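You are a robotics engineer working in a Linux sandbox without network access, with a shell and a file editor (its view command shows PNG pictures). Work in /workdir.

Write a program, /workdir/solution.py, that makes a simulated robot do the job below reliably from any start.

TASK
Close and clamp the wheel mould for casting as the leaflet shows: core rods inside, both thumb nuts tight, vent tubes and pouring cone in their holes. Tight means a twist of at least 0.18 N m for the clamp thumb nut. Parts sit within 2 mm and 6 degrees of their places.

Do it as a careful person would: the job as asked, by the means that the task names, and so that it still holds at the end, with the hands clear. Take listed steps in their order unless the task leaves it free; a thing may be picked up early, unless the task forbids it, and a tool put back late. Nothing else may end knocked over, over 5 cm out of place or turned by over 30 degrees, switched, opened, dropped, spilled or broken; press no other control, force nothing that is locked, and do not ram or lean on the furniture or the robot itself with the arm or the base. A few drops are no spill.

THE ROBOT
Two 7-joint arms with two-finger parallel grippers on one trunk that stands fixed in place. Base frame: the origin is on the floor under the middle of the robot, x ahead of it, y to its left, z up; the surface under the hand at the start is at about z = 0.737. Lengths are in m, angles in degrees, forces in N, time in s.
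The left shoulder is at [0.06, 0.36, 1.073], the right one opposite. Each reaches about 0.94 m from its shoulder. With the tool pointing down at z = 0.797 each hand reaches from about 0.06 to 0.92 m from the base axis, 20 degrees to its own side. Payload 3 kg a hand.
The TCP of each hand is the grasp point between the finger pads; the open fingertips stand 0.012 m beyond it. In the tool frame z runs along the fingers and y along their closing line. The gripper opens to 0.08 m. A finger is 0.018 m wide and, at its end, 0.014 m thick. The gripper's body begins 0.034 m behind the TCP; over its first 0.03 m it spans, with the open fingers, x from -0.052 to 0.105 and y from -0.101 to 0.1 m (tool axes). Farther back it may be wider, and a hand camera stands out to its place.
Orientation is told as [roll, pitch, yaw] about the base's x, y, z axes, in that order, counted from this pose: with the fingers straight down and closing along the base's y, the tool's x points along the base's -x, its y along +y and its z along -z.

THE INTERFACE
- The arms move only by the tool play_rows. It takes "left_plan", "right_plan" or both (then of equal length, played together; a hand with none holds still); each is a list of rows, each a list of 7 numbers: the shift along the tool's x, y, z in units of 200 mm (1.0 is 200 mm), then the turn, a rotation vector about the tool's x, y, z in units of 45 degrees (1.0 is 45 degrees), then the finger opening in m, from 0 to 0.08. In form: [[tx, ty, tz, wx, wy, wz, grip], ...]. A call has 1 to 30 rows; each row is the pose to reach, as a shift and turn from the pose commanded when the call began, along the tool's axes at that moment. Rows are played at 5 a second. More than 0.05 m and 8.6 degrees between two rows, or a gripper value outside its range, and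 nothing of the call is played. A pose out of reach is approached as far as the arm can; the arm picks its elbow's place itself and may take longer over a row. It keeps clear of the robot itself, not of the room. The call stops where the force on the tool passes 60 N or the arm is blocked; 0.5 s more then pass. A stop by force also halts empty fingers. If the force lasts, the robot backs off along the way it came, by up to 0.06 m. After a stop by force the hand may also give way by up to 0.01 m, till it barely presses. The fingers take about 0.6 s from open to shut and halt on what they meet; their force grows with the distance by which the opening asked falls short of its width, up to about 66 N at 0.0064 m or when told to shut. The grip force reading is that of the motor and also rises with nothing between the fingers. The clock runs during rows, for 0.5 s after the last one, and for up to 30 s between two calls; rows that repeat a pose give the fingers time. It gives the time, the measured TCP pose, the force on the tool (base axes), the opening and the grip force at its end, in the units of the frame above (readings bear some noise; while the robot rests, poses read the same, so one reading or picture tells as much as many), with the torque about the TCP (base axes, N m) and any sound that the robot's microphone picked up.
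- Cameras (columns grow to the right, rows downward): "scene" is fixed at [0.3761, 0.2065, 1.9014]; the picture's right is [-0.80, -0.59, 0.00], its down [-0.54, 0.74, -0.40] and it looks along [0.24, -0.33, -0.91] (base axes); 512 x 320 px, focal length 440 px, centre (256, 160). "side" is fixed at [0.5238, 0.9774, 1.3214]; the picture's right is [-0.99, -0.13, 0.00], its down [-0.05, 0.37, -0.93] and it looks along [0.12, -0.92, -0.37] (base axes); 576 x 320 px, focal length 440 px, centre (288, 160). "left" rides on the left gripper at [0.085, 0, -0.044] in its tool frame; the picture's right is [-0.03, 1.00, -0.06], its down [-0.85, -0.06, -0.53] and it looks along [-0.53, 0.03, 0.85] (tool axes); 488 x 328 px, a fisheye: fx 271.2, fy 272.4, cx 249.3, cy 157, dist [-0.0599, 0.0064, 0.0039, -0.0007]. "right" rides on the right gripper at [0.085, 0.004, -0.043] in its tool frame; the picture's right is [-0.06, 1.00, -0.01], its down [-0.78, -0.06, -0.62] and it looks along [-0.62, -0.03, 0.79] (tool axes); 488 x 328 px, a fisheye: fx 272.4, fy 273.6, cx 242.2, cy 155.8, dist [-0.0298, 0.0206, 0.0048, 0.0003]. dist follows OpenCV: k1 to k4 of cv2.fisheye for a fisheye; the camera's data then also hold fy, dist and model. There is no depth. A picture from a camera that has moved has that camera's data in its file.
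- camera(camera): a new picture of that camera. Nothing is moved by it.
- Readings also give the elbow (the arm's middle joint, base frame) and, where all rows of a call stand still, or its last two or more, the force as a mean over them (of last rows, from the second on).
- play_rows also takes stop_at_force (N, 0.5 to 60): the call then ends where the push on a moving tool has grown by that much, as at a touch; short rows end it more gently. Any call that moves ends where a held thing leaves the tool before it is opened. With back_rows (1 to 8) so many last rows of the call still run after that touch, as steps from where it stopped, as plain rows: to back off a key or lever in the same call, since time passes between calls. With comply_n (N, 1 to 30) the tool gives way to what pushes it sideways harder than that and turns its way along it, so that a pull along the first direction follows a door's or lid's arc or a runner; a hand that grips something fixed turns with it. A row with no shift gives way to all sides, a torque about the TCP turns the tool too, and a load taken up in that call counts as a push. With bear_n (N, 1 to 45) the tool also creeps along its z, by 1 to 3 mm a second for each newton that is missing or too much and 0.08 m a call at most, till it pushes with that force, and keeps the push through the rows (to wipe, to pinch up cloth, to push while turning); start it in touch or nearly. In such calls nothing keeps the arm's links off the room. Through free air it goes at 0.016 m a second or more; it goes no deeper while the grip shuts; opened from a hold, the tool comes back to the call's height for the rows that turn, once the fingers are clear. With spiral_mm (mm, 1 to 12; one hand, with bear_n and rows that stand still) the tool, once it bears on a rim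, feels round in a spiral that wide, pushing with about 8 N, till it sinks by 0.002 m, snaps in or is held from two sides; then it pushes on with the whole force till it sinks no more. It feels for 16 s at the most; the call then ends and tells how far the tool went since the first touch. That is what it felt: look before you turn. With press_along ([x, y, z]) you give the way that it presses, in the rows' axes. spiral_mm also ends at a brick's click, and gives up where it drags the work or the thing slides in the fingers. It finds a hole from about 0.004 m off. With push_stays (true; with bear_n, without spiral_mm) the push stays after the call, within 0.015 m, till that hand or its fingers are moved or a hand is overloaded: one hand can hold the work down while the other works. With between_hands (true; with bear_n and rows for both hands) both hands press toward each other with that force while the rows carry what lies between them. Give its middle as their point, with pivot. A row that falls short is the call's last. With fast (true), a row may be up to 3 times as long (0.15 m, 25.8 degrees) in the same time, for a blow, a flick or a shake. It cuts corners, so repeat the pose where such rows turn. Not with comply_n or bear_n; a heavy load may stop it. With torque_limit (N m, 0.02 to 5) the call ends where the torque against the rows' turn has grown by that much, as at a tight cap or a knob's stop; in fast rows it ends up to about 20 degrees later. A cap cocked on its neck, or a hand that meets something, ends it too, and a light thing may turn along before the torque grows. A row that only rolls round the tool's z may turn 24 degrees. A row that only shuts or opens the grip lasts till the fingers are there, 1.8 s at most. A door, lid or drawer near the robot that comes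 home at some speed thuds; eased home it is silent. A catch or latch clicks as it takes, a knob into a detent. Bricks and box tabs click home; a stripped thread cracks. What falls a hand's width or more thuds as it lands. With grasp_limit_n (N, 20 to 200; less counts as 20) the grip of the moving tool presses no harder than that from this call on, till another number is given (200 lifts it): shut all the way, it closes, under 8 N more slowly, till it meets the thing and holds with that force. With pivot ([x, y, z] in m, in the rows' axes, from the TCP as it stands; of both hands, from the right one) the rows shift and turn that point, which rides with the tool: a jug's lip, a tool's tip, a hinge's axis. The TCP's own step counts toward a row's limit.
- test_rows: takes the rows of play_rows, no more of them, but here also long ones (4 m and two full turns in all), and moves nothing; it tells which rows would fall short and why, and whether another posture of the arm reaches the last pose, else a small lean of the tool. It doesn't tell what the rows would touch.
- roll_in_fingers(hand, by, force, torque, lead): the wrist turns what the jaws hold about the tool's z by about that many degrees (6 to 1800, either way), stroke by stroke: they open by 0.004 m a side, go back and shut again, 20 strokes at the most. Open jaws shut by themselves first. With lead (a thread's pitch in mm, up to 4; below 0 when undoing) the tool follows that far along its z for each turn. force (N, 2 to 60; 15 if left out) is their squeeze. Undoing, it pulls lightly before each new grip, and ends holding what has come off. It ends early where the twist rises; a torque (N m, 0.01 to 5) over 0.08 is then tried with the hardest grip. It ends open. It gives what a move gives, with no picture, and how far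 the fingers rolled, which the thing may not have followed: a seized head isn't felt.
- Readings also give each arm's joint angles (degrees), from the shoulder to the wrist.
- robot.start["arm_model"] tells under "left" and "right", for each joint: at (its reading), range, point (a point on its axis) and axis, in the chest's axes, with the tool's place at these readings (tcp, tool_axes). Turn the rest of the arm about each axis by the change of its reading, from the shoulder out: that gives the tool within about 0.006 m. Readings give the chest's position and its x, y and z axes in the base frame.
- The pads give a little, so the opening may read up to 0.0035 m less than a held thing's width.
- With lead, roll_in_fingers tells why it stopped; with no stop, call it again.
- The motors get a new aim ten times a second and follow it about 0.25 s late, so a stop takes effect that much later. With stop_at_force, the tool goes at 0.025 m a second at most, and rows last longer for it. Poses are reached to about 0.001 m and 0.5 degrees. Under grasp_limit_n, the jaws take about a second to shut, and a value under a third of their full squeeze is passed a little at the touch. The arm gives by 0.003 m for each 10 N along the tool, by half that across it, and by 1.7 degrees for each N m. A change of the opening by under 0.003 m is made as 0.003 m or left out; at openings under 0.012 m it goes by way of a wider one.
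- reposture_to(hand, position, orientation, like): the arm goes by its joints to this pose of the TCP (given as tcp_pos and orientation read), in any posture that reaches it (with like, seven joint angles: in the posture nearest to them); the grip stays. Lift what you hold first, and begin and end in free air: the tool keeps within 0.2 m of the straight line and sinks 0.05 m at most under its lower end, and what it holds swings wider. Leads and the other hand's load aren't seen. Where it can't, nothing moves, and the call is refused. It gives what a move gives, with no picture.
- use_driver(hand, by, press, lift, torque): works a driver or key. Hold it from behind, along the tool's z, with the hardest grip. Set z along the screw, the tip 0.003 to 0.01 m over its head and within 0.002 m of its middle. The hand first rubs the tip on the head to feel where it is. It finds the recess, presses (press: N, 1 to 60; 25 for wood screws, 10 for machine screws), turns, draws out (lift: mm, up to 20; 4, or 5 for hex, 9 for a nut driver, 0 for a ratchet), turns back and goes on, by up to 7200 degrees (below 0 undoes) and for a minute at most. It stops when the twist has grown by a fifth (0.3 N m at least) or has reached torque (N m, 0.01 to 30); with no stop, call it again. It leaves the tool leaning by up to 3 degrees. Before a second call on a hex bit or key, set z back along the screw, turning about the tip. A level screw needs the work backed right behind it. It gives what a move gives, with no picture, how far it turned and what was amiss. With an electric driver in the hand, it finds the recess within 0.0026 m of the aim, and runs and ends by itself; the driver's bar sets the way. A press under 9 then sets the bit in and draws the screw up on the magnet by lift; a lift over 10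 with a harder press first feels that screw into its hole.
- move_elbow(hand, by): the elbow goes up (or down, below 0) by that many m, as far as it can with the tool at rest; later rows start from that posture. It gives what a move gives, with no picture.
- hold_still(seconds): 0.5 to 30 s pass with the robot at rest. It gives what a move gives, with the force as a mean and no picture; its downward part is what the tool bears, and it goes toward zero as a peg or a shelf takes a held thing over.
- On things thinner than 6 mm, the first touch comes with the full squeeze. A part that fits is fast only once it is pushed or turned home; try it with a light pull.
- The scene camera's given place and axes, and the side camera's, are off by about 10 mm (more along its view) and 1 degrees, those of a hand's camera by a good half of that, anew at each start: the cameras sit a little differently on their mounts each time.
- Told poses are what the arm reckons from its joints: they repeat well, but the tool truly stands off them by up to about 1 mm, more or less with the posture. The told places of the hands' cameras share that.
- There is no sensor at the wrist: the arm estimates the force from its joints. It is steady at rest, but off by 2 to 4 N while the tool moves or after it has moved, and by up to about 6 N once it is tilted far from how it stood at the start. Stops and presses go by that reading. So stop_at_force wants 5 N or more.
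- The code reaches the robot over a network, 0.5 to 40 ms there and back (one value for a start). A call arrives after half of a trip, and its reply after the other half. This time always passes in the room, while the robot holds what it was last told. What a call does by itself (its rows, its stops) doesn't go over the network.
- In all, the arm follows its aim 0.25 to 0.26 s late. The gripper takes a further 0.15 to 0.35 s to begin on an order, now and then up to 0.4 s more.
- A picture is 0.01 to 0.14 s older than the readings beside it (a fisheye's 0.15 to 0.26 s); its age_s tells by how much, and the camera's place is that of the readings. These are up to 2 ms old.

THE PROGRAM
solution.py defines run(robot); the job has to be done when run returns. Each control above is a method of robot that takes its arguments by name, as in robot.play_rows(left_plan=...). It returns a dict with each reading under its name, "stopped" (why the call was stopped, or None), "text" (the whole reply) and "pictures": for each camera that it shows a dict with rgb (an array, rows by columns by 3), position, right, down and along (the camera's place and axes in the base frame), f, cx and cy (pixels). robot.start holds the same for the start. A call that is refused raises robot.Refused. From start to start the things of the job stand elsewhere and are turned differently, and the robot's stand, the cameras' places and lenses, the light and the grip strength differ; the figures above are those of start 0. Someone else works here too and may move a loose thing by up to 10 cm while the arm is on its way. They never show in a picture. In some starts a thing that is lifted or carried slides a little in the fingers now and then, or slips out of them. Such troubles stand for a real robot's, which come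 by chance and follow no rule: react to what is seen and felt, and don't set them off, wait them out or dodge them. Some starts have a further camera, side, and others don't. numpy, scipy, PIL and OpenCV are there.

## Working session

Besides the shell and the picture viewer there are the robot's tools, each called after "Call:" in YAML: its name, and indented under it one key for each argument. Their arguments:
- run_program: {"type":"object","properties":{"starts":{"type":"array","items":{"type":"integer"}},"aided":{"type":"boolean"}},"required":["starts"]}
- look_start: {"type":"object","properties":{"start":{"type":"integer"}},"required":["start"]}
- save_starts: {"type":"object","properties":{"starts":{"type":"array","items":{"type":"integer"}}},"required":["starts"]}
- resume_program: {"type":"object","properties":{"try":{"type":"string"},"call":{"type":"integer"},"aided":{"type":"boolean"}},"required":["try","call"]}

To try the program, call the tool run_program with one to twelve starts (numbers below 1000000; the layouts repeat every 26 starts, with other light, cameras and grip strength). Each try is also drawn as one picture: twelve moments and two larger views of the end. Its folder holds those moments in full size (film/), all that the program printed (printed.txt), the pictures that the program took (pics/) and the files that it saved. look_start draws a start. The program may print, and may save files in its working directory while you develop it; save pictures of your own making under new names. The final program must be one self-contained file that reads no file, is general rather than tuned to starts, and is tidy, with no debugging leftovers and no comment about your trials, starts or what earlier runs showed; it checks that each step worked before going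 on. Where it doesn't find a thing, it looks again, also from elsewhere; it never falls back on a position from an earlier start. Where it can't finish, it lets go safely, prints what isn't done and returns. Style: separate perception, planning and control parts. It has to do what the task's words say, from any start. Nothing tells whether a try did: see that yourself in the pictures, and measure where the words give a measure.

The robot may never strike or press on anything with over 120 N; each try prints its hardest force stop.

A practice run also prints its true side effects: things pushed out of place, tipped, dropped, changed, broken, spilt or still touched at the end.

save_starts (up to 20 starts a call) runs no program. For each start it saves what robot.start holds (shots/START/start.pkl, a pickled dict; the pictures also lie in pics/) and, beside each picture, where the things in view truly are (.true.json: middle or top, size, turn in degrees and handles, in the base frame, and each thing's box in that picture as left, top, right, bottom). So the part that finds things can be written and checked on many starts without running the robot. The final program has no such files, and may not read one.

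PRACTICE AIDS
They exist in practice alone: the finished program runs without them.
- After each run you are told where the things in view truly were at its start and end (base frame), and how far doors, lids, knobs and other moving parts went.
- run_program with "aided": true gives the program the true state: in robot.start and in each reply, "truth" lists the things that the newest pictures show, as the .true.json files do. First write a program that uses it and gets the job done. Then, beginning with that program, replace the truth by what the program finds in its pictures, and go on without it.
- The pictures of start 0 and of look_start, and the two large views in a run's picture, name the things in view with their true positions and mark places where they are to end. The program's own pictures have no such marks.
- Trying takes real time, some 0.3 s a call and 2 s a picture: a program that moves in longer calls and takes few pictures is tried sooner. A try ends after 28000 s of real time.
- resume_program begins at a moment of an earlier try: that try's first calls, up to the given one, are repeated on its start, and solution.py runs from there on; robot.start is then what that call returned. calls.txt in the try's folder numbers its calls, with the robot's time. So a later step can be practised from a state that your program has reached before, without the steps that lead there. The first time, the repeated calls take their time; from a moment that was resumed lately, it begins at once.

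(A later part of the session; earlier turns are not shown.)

```bash
cd /workdir && cat src/0*.py src/10_shapes.py
```

```text
"""Close and clamp the wheel mould as its leaflet shows.

The order is: pink half, core rods, blue half, pressure plate, thumb nuts, vent tubes, pouring cone.
The file has five parts: shapes, perception, planning, control and the job.
Lengths are in metres and angles in degrees, except in the parts' shapes, which are in millimetres.
"""
import functools
import itertools
from collections import namedtuple

import cv2
import numpy as np
from scipy import ndimage
from scipy.spatial import KDTree
from scipy.spatial.transform import Rotation

# ======================================================================================================
# Shapes: frames, and what the parts look like
# ======================================================================================================

MM = 0.001
UP = np.array([0.0, 0.0, 1.0])
FINGERS_DOWN = np.diag([-1.0, 1.0, -1.0])


class Setback(Exception):
    """A step did not work out, but may be tried again."""


def unit(vector):
    return np.asarray(vector, float) / np.maximum(np.linalg.norm(vector, axis=-1, keepdims=True), 1e-12)


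def rotation(vector):
    return Rotation.from_rotvec(vector, degrees=True).as_matrix()


def rotation_vector(matrix):
    return Rotation.from_matrix(matrix).as_rotvec(degrees=True)


def frame(axes, origin):
    pose = np.eye(4)
    pose[:3, :3], pose[:3, 3] = axes, origin
    return pose


def upright(origin, yaw=0.0):
    return frame(rotation(yaw * UP), origin)


def inverse(pose):
    return frame(pose[:3, :3].T, -pose[:3, :3].T @ pose[:3, 3])


def transform(pose, points):
    return np.asarray(points) @ pose[:3, :3].T + pose[:3, 3]


def shifted(pose, shift):
    return frame(pose[:3, :3], pose[:3, 3] + shift)


def at_height(pose, z):
    return shifted(pose, (z - pose[2, 3]) * UP)


def turned(pose, vector, pivot):
    turn = rotation(vector)
    return frame(turn @ pose[:3, :3], pivot + turn @ (pose[:3, 3] - pivot))


def bearing(vector):
    return np.degrees(np.arctan2(vector[1], vector[0]))


def heading(yaw):
    return np.array([np.cos(np.radians(yaw)), np.sin(np.radians(yaw)), 0.0])


def wrapped(angle, period=360.0):
    return (angle + period / 2) % period - period / 2


def swing(start, end):
    """The smallest turn that takes one direction into another."""
    axis = np.cross(start, end)
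    return unit(axis) * np.degrees(np.arctan2(np.linalg.norm(axis), np.dot(start, end)))


def tilt_of(pose):
    return np.linalg.norm(swing(UP, pose[:3, 2]))


# How the colour changes from outside an outline to inside it. A crease may go either way.
CREASE = np.zeros(3)
DARK, PALE, GREY = unit([-1, -1, -1]), unit([1, 0, 0]), unit([1, -0.4, -0.3])
PINK, BLUE, RED = unit([1, -1, 0]), unit([-0.3, -0.7, 1]), unit([0.5, -1, 0])
BLACK, BRASS, WOOD = unit([0, -1, -1]), unit([0.3, 0, -1]), unit([1, 0, -1])


def edge_table(point, tangent, inward, tint):
    """Edge samples, one a row: place, direction, way into the surface, colour change."""
    return np.hstack(np.broadcast_arrays(point, tangent, inward, tint))


def straight_edge(start, end, inward, tint, step):
    count = max(2, int(np.linalg.norm(end - start) / step))
    share = np.linspace(0, 1, count + 2)[1:-1, None]
    return edge_table(start + share * (end - start), unit(end - start), inward, tint)


def spokes(radius, step):
    angle = np.linspace(0, 2 * np.pi, max(12, int(2 * np.pi * radius / step)), endpoint=False)
    return np.column_stack([np.cos(angle), np.sin(angle), np.zeros_like(angle)])


def slab_passage(start, run, low, high):
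    """Where rays enter and leave the space between two planes."""
    run = np.where(np.abs(run) < 1e-9, 1e-9, run)
    first, second = (low - start) / run, (high - start) / run
    return np.minimum(first, second), np.maximum(first, second)


class Block:
    """A box. Of a shiny one only the top's outline counts, as its sides mirror the mat."""

    def __init__(self, low, high, tint=None, shiny=False):
        self.low, self.high = np.array(low, float), np.array(high, float)
        self.tint, self.shiny = tint, shiny

    def edges(self, eye, step):
        if self.tint is None:
            return
        middle, half = (self.low + self.high) / 2, (self.high - self.low) / 2
        normals = [sign * np.eye(3)[axis] for axis in (2, 1, 0) for sign in (1, -1)]
        faces = [(normal, normal @ (eye - middle - normal * half) > 0) for normal in normals]
        for (first, first_seen), (second, second_seen) in itertools.combinations(faces, 2):
            if first @ second or not (first_seen or second_seen) or (self.shiny and first[2] < 1):
                continue
            centre, run = middle + (first + second) * half, (1 - np.abs(first + second)) * half
            tint = CREASE if first_seen and second_seen and not self.shiny else self.tint
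            yield straight_edge(centre - run, centre + run, -second if first_seen else -first, tint, step)

    def blocks(self, eye, points, grow):
        enter, leave = slab_passage(eye, points - eye, self.low - grow, self.high + grow)
        return np.minimum(leave.min(1), 1) > np.maximum(enter.max(1), 0)

    def distance(self, points):
        beyond = np.maximum(self.low - points, points - self.high)
        return np.linalg.norm(np.maximum(beyond, 0), axis=1) + np.minimum(beyond.max(1), 0)

    def skin(self, step):
        ticks = [np.linspace(low, high, int((high - low) / step) + 2) for low, high in zip(self.low, self.high)]
        points = np.stack(np.meshgrid(*ticks), -1).reshape(-1, 3)
        return points[self.distance(points) > -1e-6]


class Post:
    """A cylinder along z."""

    def __init__(self, x, y, bottom, top, radius, tint=None):
        self.foot, self.head = np.array([x, y, bottom], float), np.array([x, y, top], float)
        self.radius, self.tint = radius, tint

    def edges(self, eye, step):
        if self.tint is None:
            return
        away = (eye - self.foot)[:2]
        if np.linalg.norm(away) > self.radius:
            for sign in (1, -1):
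                out = heading(bearing(away) + sign * np.degrees(np.arccos(self.radius / np.linalg.norm(away))))
                yield straight_edge(self.foot + self.radius * out, self.head + self.radius * out, -out,
                                    self.tint, step)
        out = spokes(self.radius, step)
        for centre, normal in ((self.head, UP), (self.foot, -UP)):
            rim = centre + self.radius * out
            wall_seen = ((eye - rim) * out).sum(1) > 0
            if normal @ (eye - centre) > 0:
                yield edge_table(rim, np.cross(UP, out), -out, np.where(wall_seen[:, None], CREASE, self.tint))
            else:
                yield edge_table(rim, np.cross(UP, out), -normal, self.tint)[wall_seen]

    def blocks(self, eye, points, grow):
        run, away = points - eye, (eye - self.foot)[:2]
        enter, leave = slab_passage(eye[2], run[:, 2], self.foot[2] - grow, self.head[2] + grow)
        square, mixed = (run[:, :2] ** 2).sum(1) + 1e-9, run[:, :2] @ away
        root = np.sqrt(np.maximum(mixed ** 2 - square * (away @ away - (self.radius + grow) ** 2), 0))
        enter, leave = np.maximum(enter, (-mixed - root) / square), np.minimum(leave, (root - mixed) / square)
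        return np.minimum(leave, 1) > np.maximum(enter, 0)

    def skin(self, step):
        levels = np.linspace(self.foot, self.head, int((self.head - self.foot)[2] / step) + 2)
        return np.vstack([(levels[:, None] + self.radius * spokes(self.radius, step)).reshape(-1, 3), self.head])


class Hole:
    """The rim of a round hole in a level face."""

    def __init__(self, x, y, z, radius):
        self.centre, self.radius = np.array([x, y, z], float), radius

    def edges(self, eye, step):
        if eye[2] > self.centre[2]:
            out = spokes(self.radius, 0.7 * step)
            yield edge_table(self.centre + self.radius * out, np.cross(UP, out), -out, DARK)


class Wall:
    """The outer (facing 1) or inner (facing -1) wall of the bed's dark fence."""

    def __init__(self, half_length, half_width, bottom, top, facing):
        self.half, self.bottom, self.top, self.facing = np.array([half_length, half_width, 0]), bottom, top, facing

    def edges(self, eye, step):
        for side in map(heading, (0, 90, 180, 270)):
            centre, run, normal = side * self.half, np.cross(UP, side) * self.half, side * self.facing
            z, inward = (self.bottom, UP) if normal @ (eye - centre) > 0 else (self.top, -normal)
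            yield straight_edge(centre - run + z * UP, centre + run + z * UP, inward, DARK, step)


def slab(half_length, half_width, height, tint, shiny=False):
    return Block((-half_length, -half_width, 0), (half_length, half_width, height), tint, shiny)


class Shape:
    """A kind of part at full size, with its origin in the middle of its foot and x along its length."""

    def __init__(self, name, solids, marks=()):
        self.name, self.solids, self.marks = name, list(solids), list(marks)
        self.round = isinstance(self.solids[0], Post)
        self.skin = np.vstack([solid.skin(4.0) for solid in self.solids])
        self.half_length, self.half_width, self.height = self.skin.max(0)
        self.slender = self.half_length < 5

    def edges(self, eye, step):
        return np.vstack([table for item in self.solids + self.marks for table in item.edges(eye, step)])


BOTH = (1, -1)
BED_FLOOR, FENCE_TOP, STUD_TOP, RACK_FLOOR = 10.5, 15.3, 61.0, 2.0
HALF_HEIGHT, PLATE_HEIGHT, HUB_HEIGHT, STEM_RADIUS = 18.0, 8.0, 12.4, 3.95
STUD, CORE, VENT = np.array([66.0, 0, 0]), np.array([24.0, 0, 0]), np.array([27.0, 11.0, 0])

BED = Shape("clamp bed",
            [slab(84, 41.2, BED_FLOOR, PALE, shiny=True)]
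            + [Block((x - 3.2, -34, 0), (x + 3.2, 34, FENCE_TOP)) for x in (53.7, -53.7)]
            + [Block((-57, y - 3.2, 0), (57, y + 3.2, FENCE_TOP)) for y in (30.7, -30.7)]
            + [Post(*(sign * STUD[:2]), BED_FLOOR, STUD_TOP, 2.95) for sign in BOTH],
            [Wall(56.95, 33.95, BED_FLOOR, FENCE_TOP, 1), Wall(50.5, 27.5, BED_FLOOR, FENCE_TOP, -1)])
PINK_HALF = Shape("pink mould half",
                  [slab(50, 27, HALF_HEIGHT, PINK)],
                  [Hole(*(sign * CORE[:2]), z, radius) for sign in BOTH
                   for z, radius in ((HALF_HEIGHT, 15.75), (HUB_HEIGHT, 3.25))])
BLUE_HALF = Shape("blue mould half",
                  [slab(50, 27, HALF_HEIGHT, BLUE)],
                  [Hole(0, 0, HALF_HEIGHT, 4.25)] + [Hole(*(sign * VENT[:2]), HALF_HEIGHT, 2.75) for sign in BOTH])
PLATE = Shape("pressure plate",
              [slab(78, 24, PLATE_HEIGHT, PALE, shiny=True)],
              [Hole(0, 0, PLATE_HEIGHT, 5.25)]
              + [Hole(*(sign * place[:2]), PLATE_HEIGHT, radius) for sign in BOTH
                 for place, radius in ((VENT, 3.65), (STUD, 3.2))])
NUT = Shape("thumb nut", [Post(0, 0, 0, 14, 12.9, BLACK)], [Hole(0, 0, 14, 3.1)])
ROD = Shape("core rod", [Post(0, 0, 0, 30, 2.92, BRASS)])
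TUBE = Shape("vent tube", [Post(0, 0, 0, 55, 2.42, RED)], [Hole(0, 0, 55, 1.5)])
CONE = Shape("pouring cone",
             [Post(0, 0, 36, 46, 17, PALE), Post(0, 0, 0, 20, STEM_RADIUS, GREY)]
             + [Post(0, 0, z, 36, 4 + (z - 19) * 13 / 17) for z in (20, 23, 26, 29, 32, 34)],
             [Hole(0, 0, 46, 15.5)])
RACK = Shape("wooden rack", [slab(87, 15, 12, WOOD)])
STAND = Shape("wooden stand", [slab(20, 20, 16, WOOD)], [Hole(0, 0, 16, 4.6)])cat: 'src/0*.py': No such file or directory
```

```bash
cd /workdir && cat src/20_fit.py src/30_find.py
```

```text
# ======================================================================================================
# Perception: cameras, fitting shapes to pictures, and finding the parts
# ======================================================================================================

class Part:
    """One thing in the room: its shape, its pose, the metres to a millimetre of its shape, and any squash."""

    def __init__(self, shape, pose, size, squash=1.0):
        self.shape, self.pose, self.size, self.squash = shape, pose, size, squash

    @property
    def origin(self):
        return self.pose[:3, 3]

    @property
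    def middle(self):
        return self.to_base(self.shape.height / 2 * UP)

    @property
    def stands(self):
        return tilt_of(self.pose) < 1

    def to_base(self, points):
        return transform(self.pose, np.asarray(points) * [1, self.squash, 1] * self.size)

    def to_own(self, points):
        return transform(inverse(self.pose), points) / [1, self.squash, 1] / self.size

    def skin(self):
        return self.to_base(self.shape.skin)

    def at(self, pose):
        return Part(self.shape, pose, self.size, self.squash)

    def encloses(self, other):
        """Whether a good share of another part lies in this one's place."""
        shape, points = self.shape, self.to_own(other.skin())
        height = BED_FLOOR if shape is BED else shape.height
        half = np.array([shape.half_length, shape.half_width, height / 2])
        return (np.abs(points - height / 2 * UP) < half + (0.5 if shape.round else -1)).all(1).mean() > 0.12

    def hides(self, eye, points, grow):
        eye, points = self.to_own(eye), self.to_own(points)
        return np.any([solid.blocks(eye, points, grow) for solid in self.shape.solids], axis=0)


def finger_blocks(gap):
    """The two fingers in the tool's frame, in millimetres."""
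    sections = ((9.0, 0.0, 14.0, -7.0, 12.0), (9.5, 7.0, 22.0, -18.0, -7.0), (11.0, 11.0, 26.5, -45.0, -18.0))
    blocks = []
    for sign, (half_width, inner, outer, back, front) in itertools.product(BOTH, sections):
        near, far = sorted((sign * (gap / MM / 2 + inner), sign * (gap / MM / 2 + outer)))
        blocks.append(Block((-half_width, near, back), (half_width, far, front)))
    return blocks


def told_pose(picture):
    axes = np.column_stack([picture["right"], picture["down"], picture["along"]])
    return frame(Rotation.from_matrix(axes).as_matrix(), picture["position"])


class Mount:
    """How a camera sits on what carries it. The pose starts as the told one and is corrected by calibration."""

    def __init__(self, pose):
        self.pose = pose


class View:
    """A picture, with the pose of the tool that carried the camera. A fixed camera has no fingers."""

    def __init__(self, picture, mount, tool, gap=None):
        self.image = picture["rgb"].astype(np.float32)
        self.mount, self.tool = mount, tool
        self.fingers = [] if gap is None else finger_blocks(gap)
        self.load = None
        self.focal = np.array([picture["f"], picture.get("fy", picture["f"])])
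        self.centre = np.array([picture["cx"], picture["cy"]])
        self.distortion = picture.get("dist")

    @property
    def camera(self):
        return self.tool @ self.mount.pose

    @property
    def eye(self):
        return self.camera[:3, 3]

    def project(self, points):
        local = transform(inverse(self.camera), points)
        if self.distortion is None:
            gain = 1 / np.maximum(local[..., 2], 1e-6)
        else:
            radius = np.hypot(local[..., 0], local[..., 1]) + 1e-12
            angle = np.minimum(np.arctan2(radius, local[..., 2]), 1.6)
            gain = angle * np.polyval([*self.distortion[::-1], 1.0], angle ** 2) / radius
        return local[..., :2] * gain[..., None] * self.focal + self.centre

    def shows(self, points):
        """Which points lie inside the picture and not behind the fingers."""
        pixels = self.project(points)
        inside = (pixels > 4).all(1) & (pixels < np.array(self.image.shape[1::-1]) - 5).all(1)
        inside &= np.linalg.norm((pixels - self.centre) / self.focal, axis=1) < 0.95
        to_tool = inverse(self.tool)
        eye, local = transform(to_tool, self.eye) / MM, transform(to_tool, points) / MM
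        for block in self.fingers:
            inside[inside] = ~block.blocks(eye, local[inside], 1.2)
        return inside


def sample(image, pixels, method=cv2.INTER_LINEAR):
    pixels = pixels.astype(np.float32)
    return cv2.remap(image, pixels[..., 0], pixels[..., 1], method, borderMode=cv2.BORDER_REPLICATE)


class Outline:
    """The edges of a part that a view should show, and where the picture has them."""

    FAINT, CLEAR = 4.0, 16.0

    def __init__(self, part, view, others):
        self.view = view
        pixel = np.linalg.norm(part.middle - view.eye) / view.focal[0] / part.size
        self.slack = max(1.0, 0.35 / pixel)
        table = part.shape.edges(part.to_own(view.eye), pixel * (1.5 if part.shape.round else 3))
        points = part.to_base(table[:, :3])
        seen = view.shows(points) & ~part.hides(view.eye, points, -0.3)
        for other in [*others, view.load]:
            if other not in (part, None):
                seen &= ~other.hides(view.eye, points + 2 * MM * unit(view.eye - points), 0.8)
        table, self.points = table[seen], points[seen]
        self.pixels, self.tint = view.project(self.points), table[:, 9:]
        self.tinted = self.tint.any(1)
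        slope = np.stack([view.project(self.points + 1e-6 * step) - self.pixels for step in np.eye(3)], 2) / 1e-6
        along, inward = (np.einsum("nij,nj->ni", slope, table[:, i:i + 3] @ part.pose[:3, :3].T) for i in (3, 6))
        across = unit(along)[:, ::-1] * [-1, 1]
        self.normal = across * np.where((across * inward).sum(1) < 0, -1, 1)[:, None]
        self.gradient = np.einsum("ni,nij->nj", self.normal, slope)

    def __len__(self):
        return int(self.tinted.sum())

    def best_shift(self, span):
        """The shift in the picture that lays most of the outline on edges of the right colour change."""
        smooth = cv2.GaussianBlur(self.view.image, (0, 0), 1.3)
        shifts = np.array(list(itertools.product(np.arange(-span, span + 1, 1.5), repeat=2)))
        some = np.flatnonzero(self.tinted)[::len(self) // 200 + 1]
        pixels, rise = self.pixels[some, None] + shifts, 0
        for axis in (0, 1):
            change = sample(cv2.Sobel(smooth, cv2.CV_32F, 1 - axis, axis, scale=1 / 8), pixels)
            rise = rise + np.einsum("nsc,nc->ns", change, self.tint[some]) * self.normal[some, axis, None]
        score = np.tanh(np.maximum(rise, 0) / 5).sum(0) * (1 - 0.1 * (shifts ** 2).sum(1) / span ** 2)
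        return shifts[score.argmax()]

    def trace(self, reach, shift=(0.0, 0.0)):
        """For each sample: how many pixels inward its edge lies, and how clear that edge is (0 to 1)."""
        steps = np.arange(-reach - 1.5, reach + 1.6, 0.5)
        line = (self.pixels + shift)[:, None] + steps[:, None] * self.normal[:, None]
        sideways = (self.normal[:, ::-1] * [-1, 1])[:, None]
        profile = np.mean([sample(self.view.image, line + k * sideways, cv2.INTER_CUBIC) for k in (-1, 0, 1)], 0)
        change, places = profile[:, 3:] - profile[:, :-3], steps[3:] - 0.75
        size = np.linalg.norm(change, axis=2)
        fitting = np.where(self.tinted[:, None], 2 * np.einsum("nsc,nc->ns", change, self.tint), size * (reach < 3))
        strength = np.clip(fitting, 0, size)
        peak = (size[:, 1:-1] >= size[:, 2:]) & (size[:, 1:-1] > size[:, :-2])
        merit = peak * np.tanh(strength[:, 1:-1] / 30) * np.exp(-0.7 * (places[1:-1] / reach) ** 2)
        rows, best = np.arange(len(size)), merit.argmax(1) + 1
        before, top, after = (size[rows, best + k] for k in (-1, 0, 1))
        found = places[best] + np.clip(0.25 * (before - after) / np.minimum(before - 2 * top + after, -1e-6), -1, 1)
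        # The bright side of an edge spreads a little into the dark one.
        contrast = change[rows, best].sum(1) / (np.abs(profile[rows, best] + profile[rows, best + 3]).sum(1) + 3)
        clarity = np.clip((strength[rows, best] - self.FAINT) / (self.CLEAR - self.FAINT), 0, 1)
        return found + 0.33 * contrast, clarity * (merit.max(1) > 0)

    def equations(self, reach, span):
        """Offsets in pixels and their robust weights."""
        reach, shift = reach * self.slack, self.best_shift(span) if span else np.zeros(2)
        offset, clarity = self.trace(reach, shift)
        return offset + self.normal @ shift, clarity / (1 + (4 * offset / reach) ** 2) / (0.3 * reach) ** 2

    def motion_columns(self, pose):
        """How the samples move in the picture when the part shifts along and turns about a frame's axes."""
        lever = np.cross(self.points - pose[:3, 3], self.gradient)
        return np.hstack([self.gradient @ pose[:3, :3], np.radians(lever) @ pose[:3, :3]])

    def hits(self):
        offset, clarity = self.trace(2 * self.slack)
        return ((np.abs(offset) < self.slack) & (clarity > 0.15))[self.tinted]


def outlines(parts, views, others):
    every = (Outline(part, view, others) for part, view in itertools.product(parts, views))
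    return [outline for outline in every if len(outline) >= 6]


def support(parts, views, others):
    """The share of the parts' outlines that the pictures bear out."""
    hits = np.concatenate([np.zeros(4)] + [outline.hits() for outline in outlines(parts, views, others)])
    return float(hits.mean())


def twist(step):
    return frame(rotation(step[3:]), step[:3])


FIXED = 0.003


def spread(across, up, tilt, yaw):
    """How far a part may be from where it is thought to be, in millimetres and degrees."""
    return np.array([across * MM, across * MM, up * MM, tilt, tilt, yaw])


def fit(parts, views, others, doubt, span=0, reaches=(5, 3, 2, 2), about=None):
    """Move parts, as one body, onto their edges in the views, and tell how well they then fit.

    The doubt is told along and about the axes of the frame `about`. With a span, the outlines are first
    slid by up to that many pixels.
    """
    about = upright(parts[0].middle) if about is None else about
    starts, total = [inverse(about) @ part.pose for part in parts], np.zeros(6)
    for index, reach in enumerate(reaches):
        matrix, pull = np.diag(doubt ** -2.0), -total / doubt ** 2
        for outline in outlines(parts, views, others):
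            offset, weight = outline.equations(reach, 0 if index else span)
            columns = outline.motion_columns(about)
            matrix, pull = matrix + columns.T @ (columns * weight[:, None]), pull + columns.T @ (weight * offset)
        total += np.linalg.solve(matrix, pull)
        for part, start in zip(parts, starts):
            part.pose = about @ twist(total) @ start
    return support(parts, views, others)


def evidence(part, views, others):
    """How much of a part's outline the pictures bear out, less half of what they do not."""
    return sum(1.5 * hits.sum() - 0.5 * len(hits) for hits in map(Outline.hits, outlines([part], views, others)))


def fit_held(part, view, others):
    """Where a held part lies, which may have slid down or tipped between the fingers.

    One view cannot tell how far off a round part is, so it counts as either slid or shifted, not both.
    """
    shape, pads = part.shape, frame(part.pose[:3, :3], transform(view.tool, 0.007 * UP))

    def guess(slide, tip, doubt):
        moved = part.at(shifted(turned(part.pose, tip * pads[:3, 1], pads[:3, 3]), -slide * MM * UP))
        fit([moved], [view], others, np.array(doubt) * spread(1, 1, 1, 1), 0, (5, 4, 3, 2, 2, 2), pads)
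        return moved

    sliding = (FIXED, 1, 1, FIXED, FIXED, FIXED) if shape.round else (0.5, 1, 1.5, 0.3, 1, 1)
    guesses = [guess(slide, tip, sliding) for slide in range(-4, 12, 2) for tip in ((0,) if shape.round else (0, 3, -3))]
    best = max(guesses, key=lambda moved: evidence(moved, [view], others))
    if shape.round and abs(best.origin[2] - part.origin[2]) < 2.2 * MM:
        return guess(0, 0, (FIXED if shape.slender else 1, 1, FIXED, 0.05, 1 if shape is CONE else FIXED, FIXED))
    return best


def calibrate(bed, views, span, reaches, size_doubt):
    """Correct a hand camera's mount, with the bed's pose and the parts' size, from views of the bed.

    Each view may be shifted a little by itself, as the tool stands slightly off its told pose.
    """
    mount = views[0].mount
    doubt = np.hstack([spread(10, 12, 0.02, 5), spread(6, 8, 0.7, 0.7), size_doubt, [0.3 * MM] * 3 * len(views)])
    total = np.zeros(len(doubt))
    for index, reach in enumerate(reaches):
        matrix, pull = np.diag(doubt ** -2.0), -total / doubt ** 2
        for number, view in enumerate(views):
            own = slice(13 + 3 * number, 16 + 3 * number)
            for outline in outlines([bed.at(shifted(bed.pose, total[own]))], [view], []):
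                offset, weight = outline.equations(reach, span if index == 0 and view is views[-1] else 0)
                columns = np.zeros((len(offset), len(doubt)))
                columns[:, :6] = outline.motion_columns(bed.pose)
                columns[:, 6:12] = -outline.motion_columns(view.camera)
                columns[:, 12] = ((outline.points - bed.origin) * outline.gradient).sum(1)
                columns[:, own] = outline.gradient
                matrix, pull = matrix + columns.T @ (columns * weight[:, None]), pull + columns.T @ (weight * offset)
        step = np.linalg.solve(matrix, pull)
        total += step
        bed.pose, mount.pose = bed.pose @ twist(step[:6]), mount.pose @ twist(step[6:12])
        bed.size *= 1 + step[12]
    return support([bed], views, [])


def grid(pose, half_x, half_y, pitch):
    """Points in rows and columns on a level rectangle."""
    x, y = np.meshgrid(*(pitch * np.arange(-(half // pitch), half // pitch + 1) for half in (half_x, half_y)))
    return transform(pose, np.stack([x, y, 0 * x], -1))


def is_teal(image):
    red, green, blue = np.moveaxis(np.log(cv2.blur(image, (3, 3)) + 8), 2, 0)
    return (green - red > 0.12) & (np.abs(blue - green) < 0.3)


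Mat = namedtuple("Mat", "pose half_depth half_length")


def find_mat(views, around):
    """The teal mat, looked for on the level of the pose `around`. Its x points away from the robot."""
    points = grid(around, 0.45, 0.7, 0.004)
    votes = np.zeros(points.shape[:2])
    for view in views:
        shown = view.shows(points.reshape(-1, 3)).reshape(votes.shape)
        votes += shown * (sample(is_teal(view.image).astype(np.float32), view.project(points)) - 0.4)
    teal = cv2.morphologyEx((votes > 0).astype(np.uint8), cv2.MORPH_OPEN, np.ones((3, 3)))
    count, labels, stats, _ = cv2.connectedComponentsWithStats(cv2.dilate(teal, np.ones((3, 3))))
    if count < 2 or stats[1:, cv2.CC_STAT_AREA].max() < 3000:
        return None
    patch = points[(labels == 1 + stats[1:, cv2.CC_STAT_AREA].argmax()) & (teal > 0)]
    middle, sides, angle = cv2.minAreaRect(patch[:, :2].astype(np.float32))
    yaw = wrapped(angle + 90 * (sides[0] > sides[1]), 180)
    return Mat(upright((*middle, around[2, 3]), yaw), min(sides) / 2, max(sides) / 2)


# The mix of the logarithms of red, green and blue by which each kind of part stands out by about 1.
HUES = {BED: (3, -3, 0), BLUE_HALF: (0, -3, 3), PINK_HALF: (1.2, -2, 0.8), RACK: (0.8, 1, -1.8), STAND: (0.8, 1, -1.8),
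        PLATE: (2.5, -1.5, 0), NUT: (1.5, -3, 0), CONE: (2, -0.5, 0), TUBE: (1.7, -2.4, 0.7), ROD: (-0.9, 4.1, -3.2)}
BORNE_OUT, BEYOND_DOUBT = 0.45, 0.78


def hue_of(view, shape):
    return np.log(cv2.GaussianBlur(view.image, (0, 0), 0.8) + 8) @ np.float32(HUES[shape])


def sight_ranges(view, things):
    """For each pixel, how far the view reaches before it meets a finger or one of the things."""
    ranges = np.full(view.image.shape[:2], 0.55, np.float32)
    clouds = [transform(view.tool, block.skin(1.0) * MM) for block in view.fingers] + [part.skin() for part in things]
    points = np.vstack(clouds)
    columns, rows = np.clip(view.project(points).round().astype(int), 0, np.array(ranges.shape[::-1]) - 1).T
    np.minimum.at(ranges, (rows, columns), np.linalg.norm(points - view.eye, axis=1))
    return np.pad(cv2.dilate(cv2.erode(ranges, np.ones((9, 9))), np.ones((7, 7)))[4:-4, 4:-4], 4)


def fit_freely(part, views, others):
    """Fit a part that may be tilted, and tell its support. One that turns out nearly upright is taken to stand."""
    share = fit([part], views, others, spread(4, 4, 12, 10), 0, (7, 5, 4, 3, 2, 2))
    if part.pose[2, 2] < 0 and part.shape is not CONE:
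        part.pose = turned(part.pose, 180 * part.pose[:3, 0], part.middle)
    if tilt_of(part.pose) > (7 if part.shape.round else 1.8):
        return share
    part.pose = turned(part.pose, swing(part.pose[:3, 2], UP), part.middle)
    return fit([part], views, others, spread(2, 2, FIXED, FIXED if part.shape.round else 2), 0, (3, 2))


class Cells:
    """Points in rows and columns, and where each of some views has them."""

    def __init__(self, points, views):
        self.points, rows = points, points.reshape(len(points), -1, 3)
        self.sights = [(view, view.project(rows).astype(np.float32), np.linalg.norm(rows - view.eye, axis=2).astype(np.float16))
                       for view in views]

    def mean(self, measure, known):
        """The mean of a measure over the views in which no known thing hides a point."""
        total, count = 0, 0
        for view, pixels, distance in self.sights:
            ranges = sight_ranges(view, known)
            values = measure(view, pixels, ranges)
            seen = (distance < sample(ranges, pixels, cv2.INTER_NEAREST)) & np.isfinite(values)
            total, count = total + np.where(seen, values, 0), count + seen
        return total / np.maximum(count + 0.5, min(len(self.sights), 3))


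class Finder:
    """Finds parts on and round the mat in some views. What it finds is added to the known things."""

    BORDER = 0.11

    def __init__(self, views, mat, size, known):
        self.views, self.mat, self.size, self.known = views, mat, size, list(known)

    def plane(self, height, pitch):
        mat = self.mat
        return grid(shifted(mat.pose, height * UP), mat.half_depth + self.BORDER, mat.half_length + self.BORDER, pitch)

    def space(self):
        pitch = 2.5 * MM
        return Cells(self.plane(0, pitch)[:, :, None] + np.arange(-0.008, 0.1, pitch)[:, None] * UP, self.views)

    def standing(self, shape):
        """Upright parts on the mat whose top's rim lies on edges that the views agree on, with their support."""
        def slopes(view, pixels, _):
            slope = np.array(np.gradient(cv2.GaussianBlur(sample(hue_of(view, shape), pixels), (0, 0), 1))[::-1])
            return slope / (np.hypot(*slope) + 0.08)

        pitch, edges = 1.5 * MM, shape.edges(1e4 * UP, 1.0)
        edges = edges[edges[:, 2] == edges[0, 2]]
        uphill = edges[:, 6:9] * np.sign((edges[:, 9:] @ HUES[shape]).round(3))[:, None]
        rim = (edges[:, :3] - uphill * (shape is CONE)) * self.size
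        cells = Cells(self.plane(rim[0, 2], pitch), self.views)
        field, scores = cells.mean(slopes, self.known).astype(np.float32), []
        turns = [rotation(yaw * UP) for yaw in range(0, 1 if shape.round else 180, 3)]
        middle = int(np.linalg.norm(rim[:, :2], axis=1).max() / pitch) + 2
        for turn in turns:
            columns, rows, _ = (turn @ rim.T / pitch + middle).round().astype(int)
            kernel = np.zeros((2 * middle + 1, 2 * middle + 1, 3), np.float32)
            np.add.at(kernel, (rows, columns), uphill @ turn.T)
            scores.append(sum(cv2.filter2D(field[axis], -1, kernel[..., axis]) for axis in (0, 1)))
        best, choice = np.max(scores, axis=0), np.argmax(scores, axis=0)
        for _ in range(3):
            cell = np.unravel_index(best.argmax(), best.shape)
            best[np.linalg.norm(cells.points - cells.points[cell], axis=2) < shape.half_width * self.size] = -np.inf
            pose = frame(self.mat.pose[:3, :3] @ turns[choice[cell]], cells.points[cell])
            part = Part(shape, at_height(pose, self.mat.pose[2, 3]), self.size)
            yield fit([part], self.views, self.known, spread(3, 1, FIXED, FIXED if shape.round else 3)), part

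    def likeness(self, shape, view, pixels, ranges):
        """How much pixels stand out as a part's would, from 0 to 1. Grey parts are told only against the mat."""
        hue, teal = hue_of(view, shape), is_teal(view.image).astype(np.float32) + 1e-4
        if shape.slender:
            hue = cv2.morphologyEx(hue, cv2.MORPH_TOPHAT, np.ones((13, 13)))
        else:
            hue -= cv2.blur(hue * teal, (201, 201)) / cv2.blur(teal, (201, 201))
        if shape in (PLATE, CONE):
            mat = view.project(grid(self.mat.pose, self.mat.half_depth, self.mat.half_length, 0.004).reshape(-1, 3))
            on_mat = cv2.fillConvexPoly(np.zeros_like(ranges), cv2.convexHull(mat.astype(np.int32)), 1)
            hue[cv2.erode(ranges * on_mat, np.ones((5, 5))) < ranges.max()] = np.nan
        return sample(np.clip(1.5 * hue - 0.45, 0, 1), pixels)

    def clumps(self, shape):
        """The groups of cells that the views agree on being of a part's colour, with how well they agree."""
        filling = self.space.mean(functools.partial(self.likeness, shape), self.known)
        filling = filling.reshape(self.space.points.shape[:3])
        peaks = ndimage.uniform_filter(filling, 2 if shape.slender else 7)
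        for _ in range(4):
            peak = np.unravel_index(peaks.argmax(), peaks.shape)
            if peaks[peak] < 0.25:
                return
            labels, _ = ndimage.label(np.maximum(filling, peaks) > (0.6 if shape.slender else 0.85) * peaks[peak])
            clump = labels == labels[peak]
            yield peaks[peak], self.space.points[clump]
            near = ndimage.maximum_filter(clump, 5)
            peaks[near], filling[near] = 0, 0

    def anyhow(self, shape):
        """Parts in any pose, laid along clumps of their colour, with their support."""
        length = shape.height * self.size
        for agreement, clump in self.clumps(shape):
            middle, (thin, _, long) = clump.mean(0), np.linalg.eigh(np.cov(clump.T, bias=True))[1].T
            if shape.slender:
                along = (clump - middle) @ long
                poses = [frame(rotation(swing(UP, long)), middle + foot * long)
                         for foot in (along.min() + MM, along.max() - MM - length, -length / 2)]
            elif shape.round:
                turns = [(0, 0, 0), (180, 0, 0)] + [75 * heading(yaw) for yaw in range(0, 360, 30)]
                poses = [turned(upright(middle - shape.skin.mean(0) * self.size), turn, middle) for turn in turns]
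            else:
                up = thin * np.sign(thin[2])
                poses = [frame(np.column_stack([long, np.cross(up, long), up]), middle - length / 2 * up)]
            tries = [(fit_freely(part, self.views, self.known), part)
                     for part in (Part(shape, pose, self.size) for pose in poses)]
            share, part = max(tries, key=lambda pair: evidence(pair[1], self.views, self.known))
            yield share * min(1, 0.4 + agreement), part

    def find(self, shape, count):
        """Up to so many parts of a shape: those that fit best and lie neither in one another nor in other things."""
        seen, found = [], []
        solid = [] if shape.round else self.known
        for pair in itertools.chain([] if shape.slender else self.standing(shape),
                                    [] if shape in (RACK, STAND) else self.anyhow(shape)):
            note('  guess', shape.name, *pair)
            seen, found = sorted([*seen, pair], key=lambda each: -each[0]), []
            for share, part in seen:
                if share > BORNE_OUT and not any(other.encloses(part) for other in solid + [each[1] for each in found]):
                    found.append((share, part))
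            if len(found) >= count and found[count - 1][0] > BEYOND_DOUBT - 0.1 * shape.round:
                break
        parts = [self.grounded(part) for _, part in found[:count]]
        self.known += parts
        return parts

    def grounded(self, part):
        """A slender part's height is seen poorly, so one that stands near the mat's level is put on it."""
        racked = any(thing.shape is RACK and thing.encloses(part) for thing in self.known)
        level = self.mat.pose[2, 3] + racked * RACK_FLOOR * self.size
        if part.shape.slender and part.stands and abs(part.origin[2] - level) < 6 * MM + racked * 2 * MM:
            part.pose = at_height(part.pose, level)
        return part


def find_bed(view, mat):
    """The empty bed in one view from above, or None. Its height follows from how large it looks."""
    levels = [mat._replace(pose=shifted(mat.pose, height * UP)) for height in np.linspace(-0.027, 0.027, 7)]
    share, bed = max((pair for level in levels for pair in Finder([view], level, 0.96 * MM, []).standing(BED)),
                     key=lambda pair: pair[0])
    note('bed', share, bed.origin / MM)
    return bed if share > BORNE_OUT else None


def find_mould(mould, views, mat):
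    """Bring the bed and what is on it to where the views show them. Tells whether they were found."""
    def moved_to(bed):
        move = min((bed @ upright((0, 0, 0), yaw) @ inverse(mould[0].pose) for yaw in (0, 180)),
                   key=lambda pose: -pose[0, 0])
        parts = [part.at(move @ part.pose) for part in mould]
        return fit(parts, views, parts, spread(5, 0.1, FIXED, 4), 10, (8, 5, 3, 2, 2)), parts

    share, parts = moved_to(mould[0].pose)
    if share < BORNE_OUT:
        beds = [bed for _, bed in Finder(views, mat, mould[0].size, []).standing(BED)]
        share, parts = max((moved_to(at_height(bed.pose, mat.pose[2, 3])) for bed in beds), key=lambda pair: pair[0])
    if share > BORNE_OUT:
        for part, seen in zip(mould, parts):
            part.pose = seen.pose
    return share > BORNE_OUT
```

```bash
cd /workdir && cat src/35_scene.py src/40_plan.py src/50_arm.py
```

```text
# What a hand has to keep clear of: points on things, the level under them, and the least room to leave.
Surroundings = namedtuple("Surroundings", "points floor leeway")


class Scene:
    """What is known of the work place. The mould is the bed with all that has been put on it."""

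    def __init__(self, mat):
        self.mat = mat
        self.mould, self.loose, self.fixtures = [], [], []
        self.mishaps = 0

    @property
    def bed(self):
        return self.mould[0]

    @property
    def floor(self):
        return self.mat.pose[2, 3]

    def fitted(self, shape):
        return [part for part in self.mould if part.shape is shape]

    def things(self, *but):
        return [thing for thing in self.mould + self.loose + self.fixtures if thing not in but]

    def top(self):
        return max((thing.skin()[:, 2].max() for thing in self.things()), default=self.floor + 0.12)

    def around(self, *parts):
        """All but some parts, and the leaflet, which stands along the mat's far edge and leans back.

        Each grip that came to nothing asks for more room next time.
        """
        foot = self.mat.pose @ frame(rotation([0, -60, 0]), (self.mat.half_depth + 0.012, 0, 0))
        leaflet = grid(foot @ upright((0.15, 0, 0)), 0.15, 0.24, 0.0099).reshape(-1, 3)
        floor = min([self.floor] + [part.skin()[:, 2].min() for part in parts])
        return Surroundings(np.vstack([thing.skin() for thing in self.things(*parts)] + [leaflet]), floor,
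                            (0.5 + 0.7 * self.mishaps) * MM)


# ======================================================================================================
# Planning: what an arm reaches, what a hand would touch, and how to take each part
# ======================================================================================================

def tool_pose(origin, yaw, lean=0.0):
    """The tool with its camera looking toward `yaw` and its fingers leaning that way by `lean`."""
    return frame(rotation(yaw * UP) @ rotation([0, -lean, 0]) @ FINGERS_DOWN, origin)


class Reach:
    """The limits of one arm: how far it stretches and how far its wrist turns."""

    def __init__(self, start, side):
        model = start["arm_model"][side]
        points, along = np.array(model["point"]), np.array(model["tool_axes"][2])
        self.outward = 1 if side == "left" else -1
        self.shoulder = np.array(start["chest position"]) + points[0] @ np.array(start["chest axes"])
        self.length = np.linalg.norm(points[3] - points[0]) + np.linalg.norm(points[4] - points[3])
        hand = np.array(model["tcp"]) - points[4]
        self.hand_length, self.wrist_offset = hand @ along, np.linalg.norm(np.cross(hand, along))

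    def spare(self, pose):
        """How much farther the arm could stretch at a pose."""
        along, ray = pose[:3, 2], pose[:3, 3] - self.shoulder
        wrist = ray - self.hand_length * along - self.wrist_offset * unit(ray - (ray @ along) * along)
        return self.length - np.linalg.norm(wrist)

    def easy_yaw(self, point):
        """The yaw in the middle of the wrist's range: somewhat inward from looking away from the shoulder."""
        return bearing(point - self.shoulder) - 40 * self.outward

    def angles(self, pose):
        """A pose's tilt about the base's x and y, and its yaw as the wrist would reach it."""
        tilt, middle = swing(UP, -pose[:3, 2]), self.easy_yaw(pose[:3, 3])
        yaw = bearing(-(rotation(-tilt) @ pose[:3, 0]))
        return np.array([tilt[0], tilt[1], middle + wrapped(yaw - middle)])

    @staticmethod
    def axes(angles):
        return rotation([angles[0], angles[1], 0]) @ rotation(angles[2] * UP) @ FINGERS_DOWN

    def wrist_turn(self, pose):
        """How far the hand is turned anticlockwise from the middle of the wrist's range."""
        return self.angles(pose)[2] - self.easy_yaw(pose[:3, 3])

    def allows(self, pose):
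        across = self.outward * (self.shoulder[1] - pose[1, 3])
        return self.spare(pose) > 0.008 and abs(self.wrist_turn(pose)) < 122 and across < pose[0, 3] + 0.03

    def nearest(self, pose):
        """A pose, drawn toward the shoulder as far as it takes to reach it."""
        while self.spare(pose) < 0.01:
            pose = shifted(pose, 0.005 * unit((self.shoulder - pose[:3, 3]) * [1, 1, 0]))
        return pose


HAND_BODY = [Block((-30, -102, -120), (30, 102, -35)), Block((-54, -20, -120), (0, 20, -44)),
             Block((70, -20, -100), (100, 20, -44)), Block((30, -20, -110), (116, 20, -58)),
             Block((-60, -60, -260), (60, 60, -110))]
HAND_CORNERS = np.vstack([block.skin(1000) for block in HAND_BODY]) * MM

# How far down a standing part the fingertips may reach, and where a lying one is taken, in millimetres from its foot.
FINGERTIP_LEVEL = {PINK_HALF: 7.5, BLUE_HALF: 4.0, PLATE: 1.7, NUT: 3.0, ROD: 18.0, TUBE: 37.0, CONE: 33.0}
SIDE_GRIP_LEVEL = {ROD: 1.0, TUBE: 14.0, CONE: 8.5}
PITCHES = (0, 7, -7, 14, -14, 20, -20, 25, -25, 28, -28, 31, -31, 35, -35, 40, -40)
MARGINS = (12 * MM, 6 * MM)

# A grip: the tool's pose in the part's frame, the width that is gripped, and how wide the fingers open round it.
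Grip = namedtuple("Grip", "hold width opening")
# One hand's move of a part from one pose to another. A part that lies is picked up by the other hand first.
Move = namedtuple("Move", "cost side part grip start goal pickup", defaults=[None] * 6)
NO_MOVE = Move(np.inf)


def cheapest(moves):
    return min([NO_MOVE, *moves], key=lambda move: move.cost)


def guises(shape, pose):
    """The poses in which a part looks just the same."""
    return [pose @ upright((0, 0, 0), yaw) for yaw in range(0, 360, 8 if shape.round else 180)]


def grip_on(part, pitch, margin, along=0.0):
    """A grip from above that closes along the part's y and leans about it."""
    fingertip = (12 * np.cos(np.radians(pitch)) + 9 * abs(np.sin(np.radians(pitch)))) * MM
    place = np.array([along, 0, FINGERTIP_LEVEL[part.shape]]) * part.size + fingertip * UP
    width = 2 * part.shape.half_width * part.size
    return Grip(tool_pose(place, 0, pitch), width, width + margin)


def side_grip(part, margin):
    """A grip on the lower end of a rod, a tube or the cone's stem, with the fingertips just past its axis."""
    width = 2 * (STEM_RADIUS if part.shape is CONE else part.shape.half_width) * part.size
    return Grip(tool_pose((-11.7 * MM, 0, SIDE_GRIP_LEVEL[part.shape] * part.size), 0, 90), width, width + margin)


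def is_side_grip(grip):
    return grip.hold[2, 2] > -0.1


def clearance(tool, opening, obstacles):
    """The least room between the hand and the obstacles' points on a straight way down to a pose."""
    obstacles = obstacles[np.linalg.norm((obstacles - tool[:3, 3])[:, :2], axis=1) < 0.22]
    local = transform(inverse(tool), np.vstack([obstacles - rise * UP for rise in (0, 0.02, 0.05)])) / MM
    local = local[(local[:, 2] < 25) & (np.abs(local[:, :2]) < 130).all(1)]
    return min(block.distance(local).min(initial=99) for block in HAND_BODY + finger_blocks(opening + 2 * MM)) * MM


def pose_cost(reach, tool, opening, around):
    """How awkward a pose is for an arm; infinite where it is out of reach or the hand has no room."""
    if not (reach.allows(tool) and reach.allows(shifted(tool, 0.1 * UP))) or tool[2, 2] > -0.6:
        return np.inf
    fingertips = transform(tool, [(x * 9 * MM, y * (opening / 2 + 14 * MM), 12 * MM) for x in BOTH for y in BOTH])
    if fingertips[:, 2].min() < around.floor - 0.5 * MM:
        return np.inf
    room = min(clearance(tool, opening, around.points), transform(tool, HAND_CORNERS)[:, 2].min() - around.floor)
    if room < around.leeway:
        return np.inf
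    from_straight = reach.wrist_turn(tool) - 25 * reach.outward
    return 4 * MM / min(room, 12 * MM) + (from_straight / 100) ** 2 + 0.01 / min(reach.spare(tool), 0.2)


def easiest(poses, reach, grip, around):
    """Of some poses of a part, the one that suits an arm and a grip best, with its cost."""
    costs = [pose_cost(reach, pose @ grip.hold, grip.opening, around) for pose in poses]
    return (min(costs), poses[np.argmin(costs)]) if poses else (np.inf, None)


def plan_carry(part, goals, reaches, around, pitches):
    """The best arm and grip from above to take a part to one of the goals."""
    best, starts = NO_MOVE, guises(part.shape, part.pose)
    offsets = (0.0,) if part.shape.round else (0.0, 15.0, -15.0, 30.0, -30.0)
    for margin, along, pitch, (side, reach) in itertools.product(MARGINS, offsets, pitches, reaches.items()):
        grip, ends = grip_on(part, pitch, margin, along), []
        cost = abs(pitch) / 5 + abs(along) / 6 + 2 * MARGINS.index(margin)
        for choices in (starts, goals):
            if cost < best.cost:
                more, pose = easiest(choices, reach, grip, around)
                cost, ends = cost + more, [*ends, pose]
        best = cheapest([best, Move(cost, side, part, grip, *ends)])
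    return best


def plan_hand_over(part, goals, reaches, around):
    """The best way for one hand to pick up a lying part, and for the other to take it on to one of the goals."""
    moves, grip = [], grip_on(part, 0, MARGINS[0])
    for giver, taker in itertools.permutations(reaches):
        onward, goal = easiest(goals, reaches[taker], grip, around)
        for sign, margin in itertools.product(BOTH if part.shape.slender else (1,), MARGINS):
            axis, first = sign * part.pose[:3, 2], side_grip(part, margin)
            across = unit(np.cross(UP, axis))
            start = frame(np.column_stack([np.cross(across, axis), across, axis]),
                          part.middle - part.shape.height / 2 * part.size * axis)
            cost = onward + easiest([start], reaches[giver], first, around)[0] + 2 * MARGINS.index(margin)
            moves.append(Move(cost, taker, part, grip, None, goal, Move(cost, giver, part, first, start)))
    return cheapest(moves)


def plan_move(part, goals, reaches, around, pitches=PITCHES):
    goals = [pose for goal in goals for pose in guises(part.shape, goal)]
    if part.shape in SIDE_GRIP_LEVEL and tilt_of(part.pose) > 42:
        return plan_hand_over(part, goals, reaches, around)
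    return plan_carry(part, goals, reaches, around, pitches)


def plan_drag(part, reaches, around):
    """How to slide a part toward more room with the shut fingers on its top. This also tips a nut off its rim."""
    skin = part.skin()
    walls = KDTree(around.points[around.points[:, 2] > skin[:, 2].min() + 2 * MM])
    ways = [heading(yaw) for yaw in range(0, 360, 15)]
    if part.shape is NUT and not part.stands:
        ways = [heading(bearing(sign * part.pose[:3, 2])) for sign in BOTH]
    way = max(ways, key=lambda way: sum(np.sqrt(walls.query(skin + far * MM * way)[0].min()) for far in (5, 10, 15, 20)))
    top = upright(skin[skin[:, 2] > skin[:, 2].max() - MM].mean(0))
    moves = []
    for (side, reach), off, yaw in itertools.product(reaches.items(), (0, 4, 7), range(0, 360, 15)):
        tool = top @ tool_pose(off * MM * way + 12 * MM * UP, yaw)
        grip = Grip(inverse(part.pose) @ tool, 0.0, 0.0)
        moves.append(Move(pose_cost(reach, tool, 0, around) + off / 4, side, part, grip, part.pose,
                          shifted(part.pose, 0.02 * way)))
    return cheapest(moves)


def free_spots(part, scene):
    """Poses on the near half of the mat in which a part can be put down, those next to the bed first."""
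    mat = scene.mat
    spots = grid(mat.pose @ upright((-0.35 * mat.half_depth, 0, 0)), 0.065, mat.half_length - 0.07, 0.03).reshape(-1, 3)
    room = KDTree(scene.around(part).points[:, :2]).query(spots[:, :2])[0]
    room = np.minimum(room - part.shape.half_length * part.size, 0.05)
    order = np.argsort(np.linalg.norm(spots - scene.bed.origin, axis=1) - 5 * room)
    return [frame(mat.pose[:3, :3], spot) for spot in spots[order][room[order] > 0.012][:16]]


def plan_step(parts, goal, reaches, scene):
    """The next move toward getting one of some like parts to a goal, and its kind: fit, aside or drag.

    A part that lies in the goal's way comes first. Where no grip serves both ends, the part is put down on a free
    spot, or else a neighbour is, or else it is dragged clear.
    """
    def direct(part, *ignored):
        return plan_move(part, [goal], reaches, scene.around(part, *ignored), (0,) if part.shape is NUT else PITCHES)

    def aside(part, spots, *ignored):
        return plan_move(part, spots, reaches, scene.around(part, *ignored))

    def choices():
        yield "fit", cheapest(map(direct, parts))
        for part in parts:
            stages = (spot for spot in free_spots(part, scene) if direct(part.at(spot), part).side)
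            stages = list(itertools.islice(stages, 4))
            yield "aside", aside(part, stages)
            for other in scene.loose:
                if 0 < np.linalg.norm(other.origin - part.origin) < 0.16 and aside(part, stages, other).side:
                    spots = free_spots(other, scene)
                    spots = [spot for spot in spots if np.linalg.norm(spot[:3, 3] - part.origin) > 0.16]
                    yield "aside", aside(other, spots[:4])
        yield "drag", cheapest(plan_drag(part, reaches, scene.around(part)) for part in parts)

    parts = [part for part in parts if np.linalg.norm((part.middle - goal[:3, 3])[:2]) < 0.05] or parts
    for kind, move in choices():
        if move.side:
            return kind, move
    raise Setback(f"there is no room to take the {parts[0].shape.name}")


# ======================================================================================================
# Control: moving an arm, and what a hand does with a part
# ======================================================================================================

class Arm:
    """One arm with its gripper and camera. Rows count from the aim, the pose that was last commanded."""

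    ROW_SHIFT, ROW_TURN, ROWS_A_CALL = 0.035, 7.5, 30

    def __init__(self, robot, side, readings):
        self.robot, self.side, self.readings = robot, side, readings
        self.reach = Reach(robot.start, side)
        self.offset = np.zeros(3)
        self.aim, self.opening = self.pose, 0.08
        self.told_mounts = [inverse(self.pose) @ told_pose(robot.start["pictures"][side])]
        self.mount = Mount(self.told_mounts[0])

    def reading(self, name):
        return np.array(self.readings[f"{self.side}_{name}"], float)

    @property
    def pose(self):
        axes = Rotation.from_euler("xyz", self.reading("orientation"), degrees=True).as_matrix() @ FINGERS_DOWN
        return frame(axes, self.reading("tcp_pos") + self.offset)

    @property
    def gap(self):
        return float(self.reading("finger_gap"))

    def call(self, control, **arguments):
        reply = getattr(self.robot, control)(**arguments)
        self.readings.update({name: value for name, value in reply.items() if name.startswith(("left_", "right_"))})
        return reply

    def play(self, poses, **options):
        """Play poses as the rows of one call. Tells whether they were played to the end."""
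        steps = [inverse(self.aim) @ pose for pose in poses]
        rows = [[*(step[:3, 3] / 0.2), *(rotation_vector(step[:3, :3]) / 45), self.opening] for step in steps]
        reply = self.call("play_rows", **{f"{self.side}_plan": np.array(rows).tolist()}, **options)
        astray = np.linalg.norm((self.pose - poses[-1])[:3, 3]) > 0.008
        done = not (reply["stopped"] or astray or "out of reach" in reply["text"])
        self.aim = poses[-1] if done and "bear_n" not in options else self.pose
        return done

    def path(self, stations, stride):
        """Poses from the aim through the stations, turning the way that the wrist can follow."""
        poses, here = [], self.aim
        for there in stations:
            first, last = self.reach.angles(here), self.reach.angles(there)
            way = there[:3, 3] - here[:3, 3]
            turn = np.linalg.norm((last - first)[:2]) + abs(last[2] - first[2])
            count = int(max(np.linalg.norm(way) / stride, turn / self.ROW_TURN)) + 1
            for share in np.linspace(0, 1, count + 1)[1:]:
                poses.append(frame(Reach.axes(first + share * (last - first)), here[:3, 3] + share * way))
            here = there
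        return poses

    def move(self, *stations, stride=ROW_SHIFT, rest=0, **options):
        """Go through the stations. Tells whether the arm got there without being stopped."""
        poses = self.path(stations, stride) + [stations[-1]] * rest
        return all(self.play(poses[first:first + self.ROWS_A_CALL], **options)
                   for first in range(0, len(poses), self.ROWS_A_CALL))

    def travel(self, goal, level):
        """Go up to a level, across, and down to a goal."""
        level = max(level, min(goal[2, 3], self.aim[2, 3]))
        stations = [at_height(pose, max(level, pose[2, 3])) for pose in (self.aim, goal)]
        if not self.move(*stations, goal, rest=4):
            raise Setback(f"the {self.side} arm was stopped on its way")

    def settle(self, goal, point, off, askew):
        """Trim the aim till the tool is less than `off` and `askew` from a goal, judged at a point of its load.

        The motors pass over very small steps, so each trim goes by way of a little detour upward. As each
        landing scatters, later trims are smaller.
        """
        for attempt in range(7):
            mend = goal @ inverse(self.pose)
            turn, shift = rotation_vector(mend[:3, :3]), (transform(mend, point) - point) * [1, 1, attempt == 0]
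            turning = np.linalg.norm(turn * [0.4, 0.4, 1]) > askew
            if np.linalg.norm(shift * [1, 1, 0.15]) < off * (1 + 0.15 * attempt) and not turning:
                break
            gain = 1.0 if np.linalg.norm(shift) > 1.2 * MM else 0.7 / (1 + 0.3 * attempt)
            aim = shifted(turned(self.aim, gain * turn * turning, point), gain * shift)
            detour = shifted(turned(aim, 3 * UP * turning, point), 6 * MM * UP)
            self.play([detour, detour, shifted(aim, 3 * MM * UP), aim, aim])

    def descend(self, level, force=7.0, stride=1.3 * MM):
        """Go straight down to a level, or till something is touched. Tells whether the level was reached."""
        line = self.aim
        if self.move(at_height(line, level), stride=stride, stop_at_force=force):
            return True
        self.aim = at_height(line, self.aim[2, 3])
        return False

    def rise(self, height, stride=0.01):
        """Go straight up into free air, where the measured pose shows where the aim is."""
        self.move(shifted(self.aim, height * UP), stride=stride, rest=2)
        miss = inverse(self.aim) @ self.pose
        if np.linalg.norm(miss[:3, 3]) > 1.5 * MM or np.linalg.norm(rotation_vector(miss[:3, :3])) > 0.9:
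            self.aim = self.pose

    def set_opening(self, opening, **options):
        self.opening = float(np.clip(opening, 0, 0.08))
        self.play([self.aim] * 3, **options)

    def look(self):
        """A picture of the hand's camera. The tool's and the camera's readings are averaged, as both are noisy."""
        picture = self.robot.camera(camera=self.side)["pictures"][self.side]
        camera = shifted(told_pose(picture), self.offset)
        self.told_mounts.append(inverse(self.pose) @ camera)
        tool = camera @ inverse(np.mean(self.told_mounts, axis=0))
        return View(picture, self.mount, shifted(tool, (self.pose[:3, 3] - tool[:3, 3]) / 2), self.gap)
```

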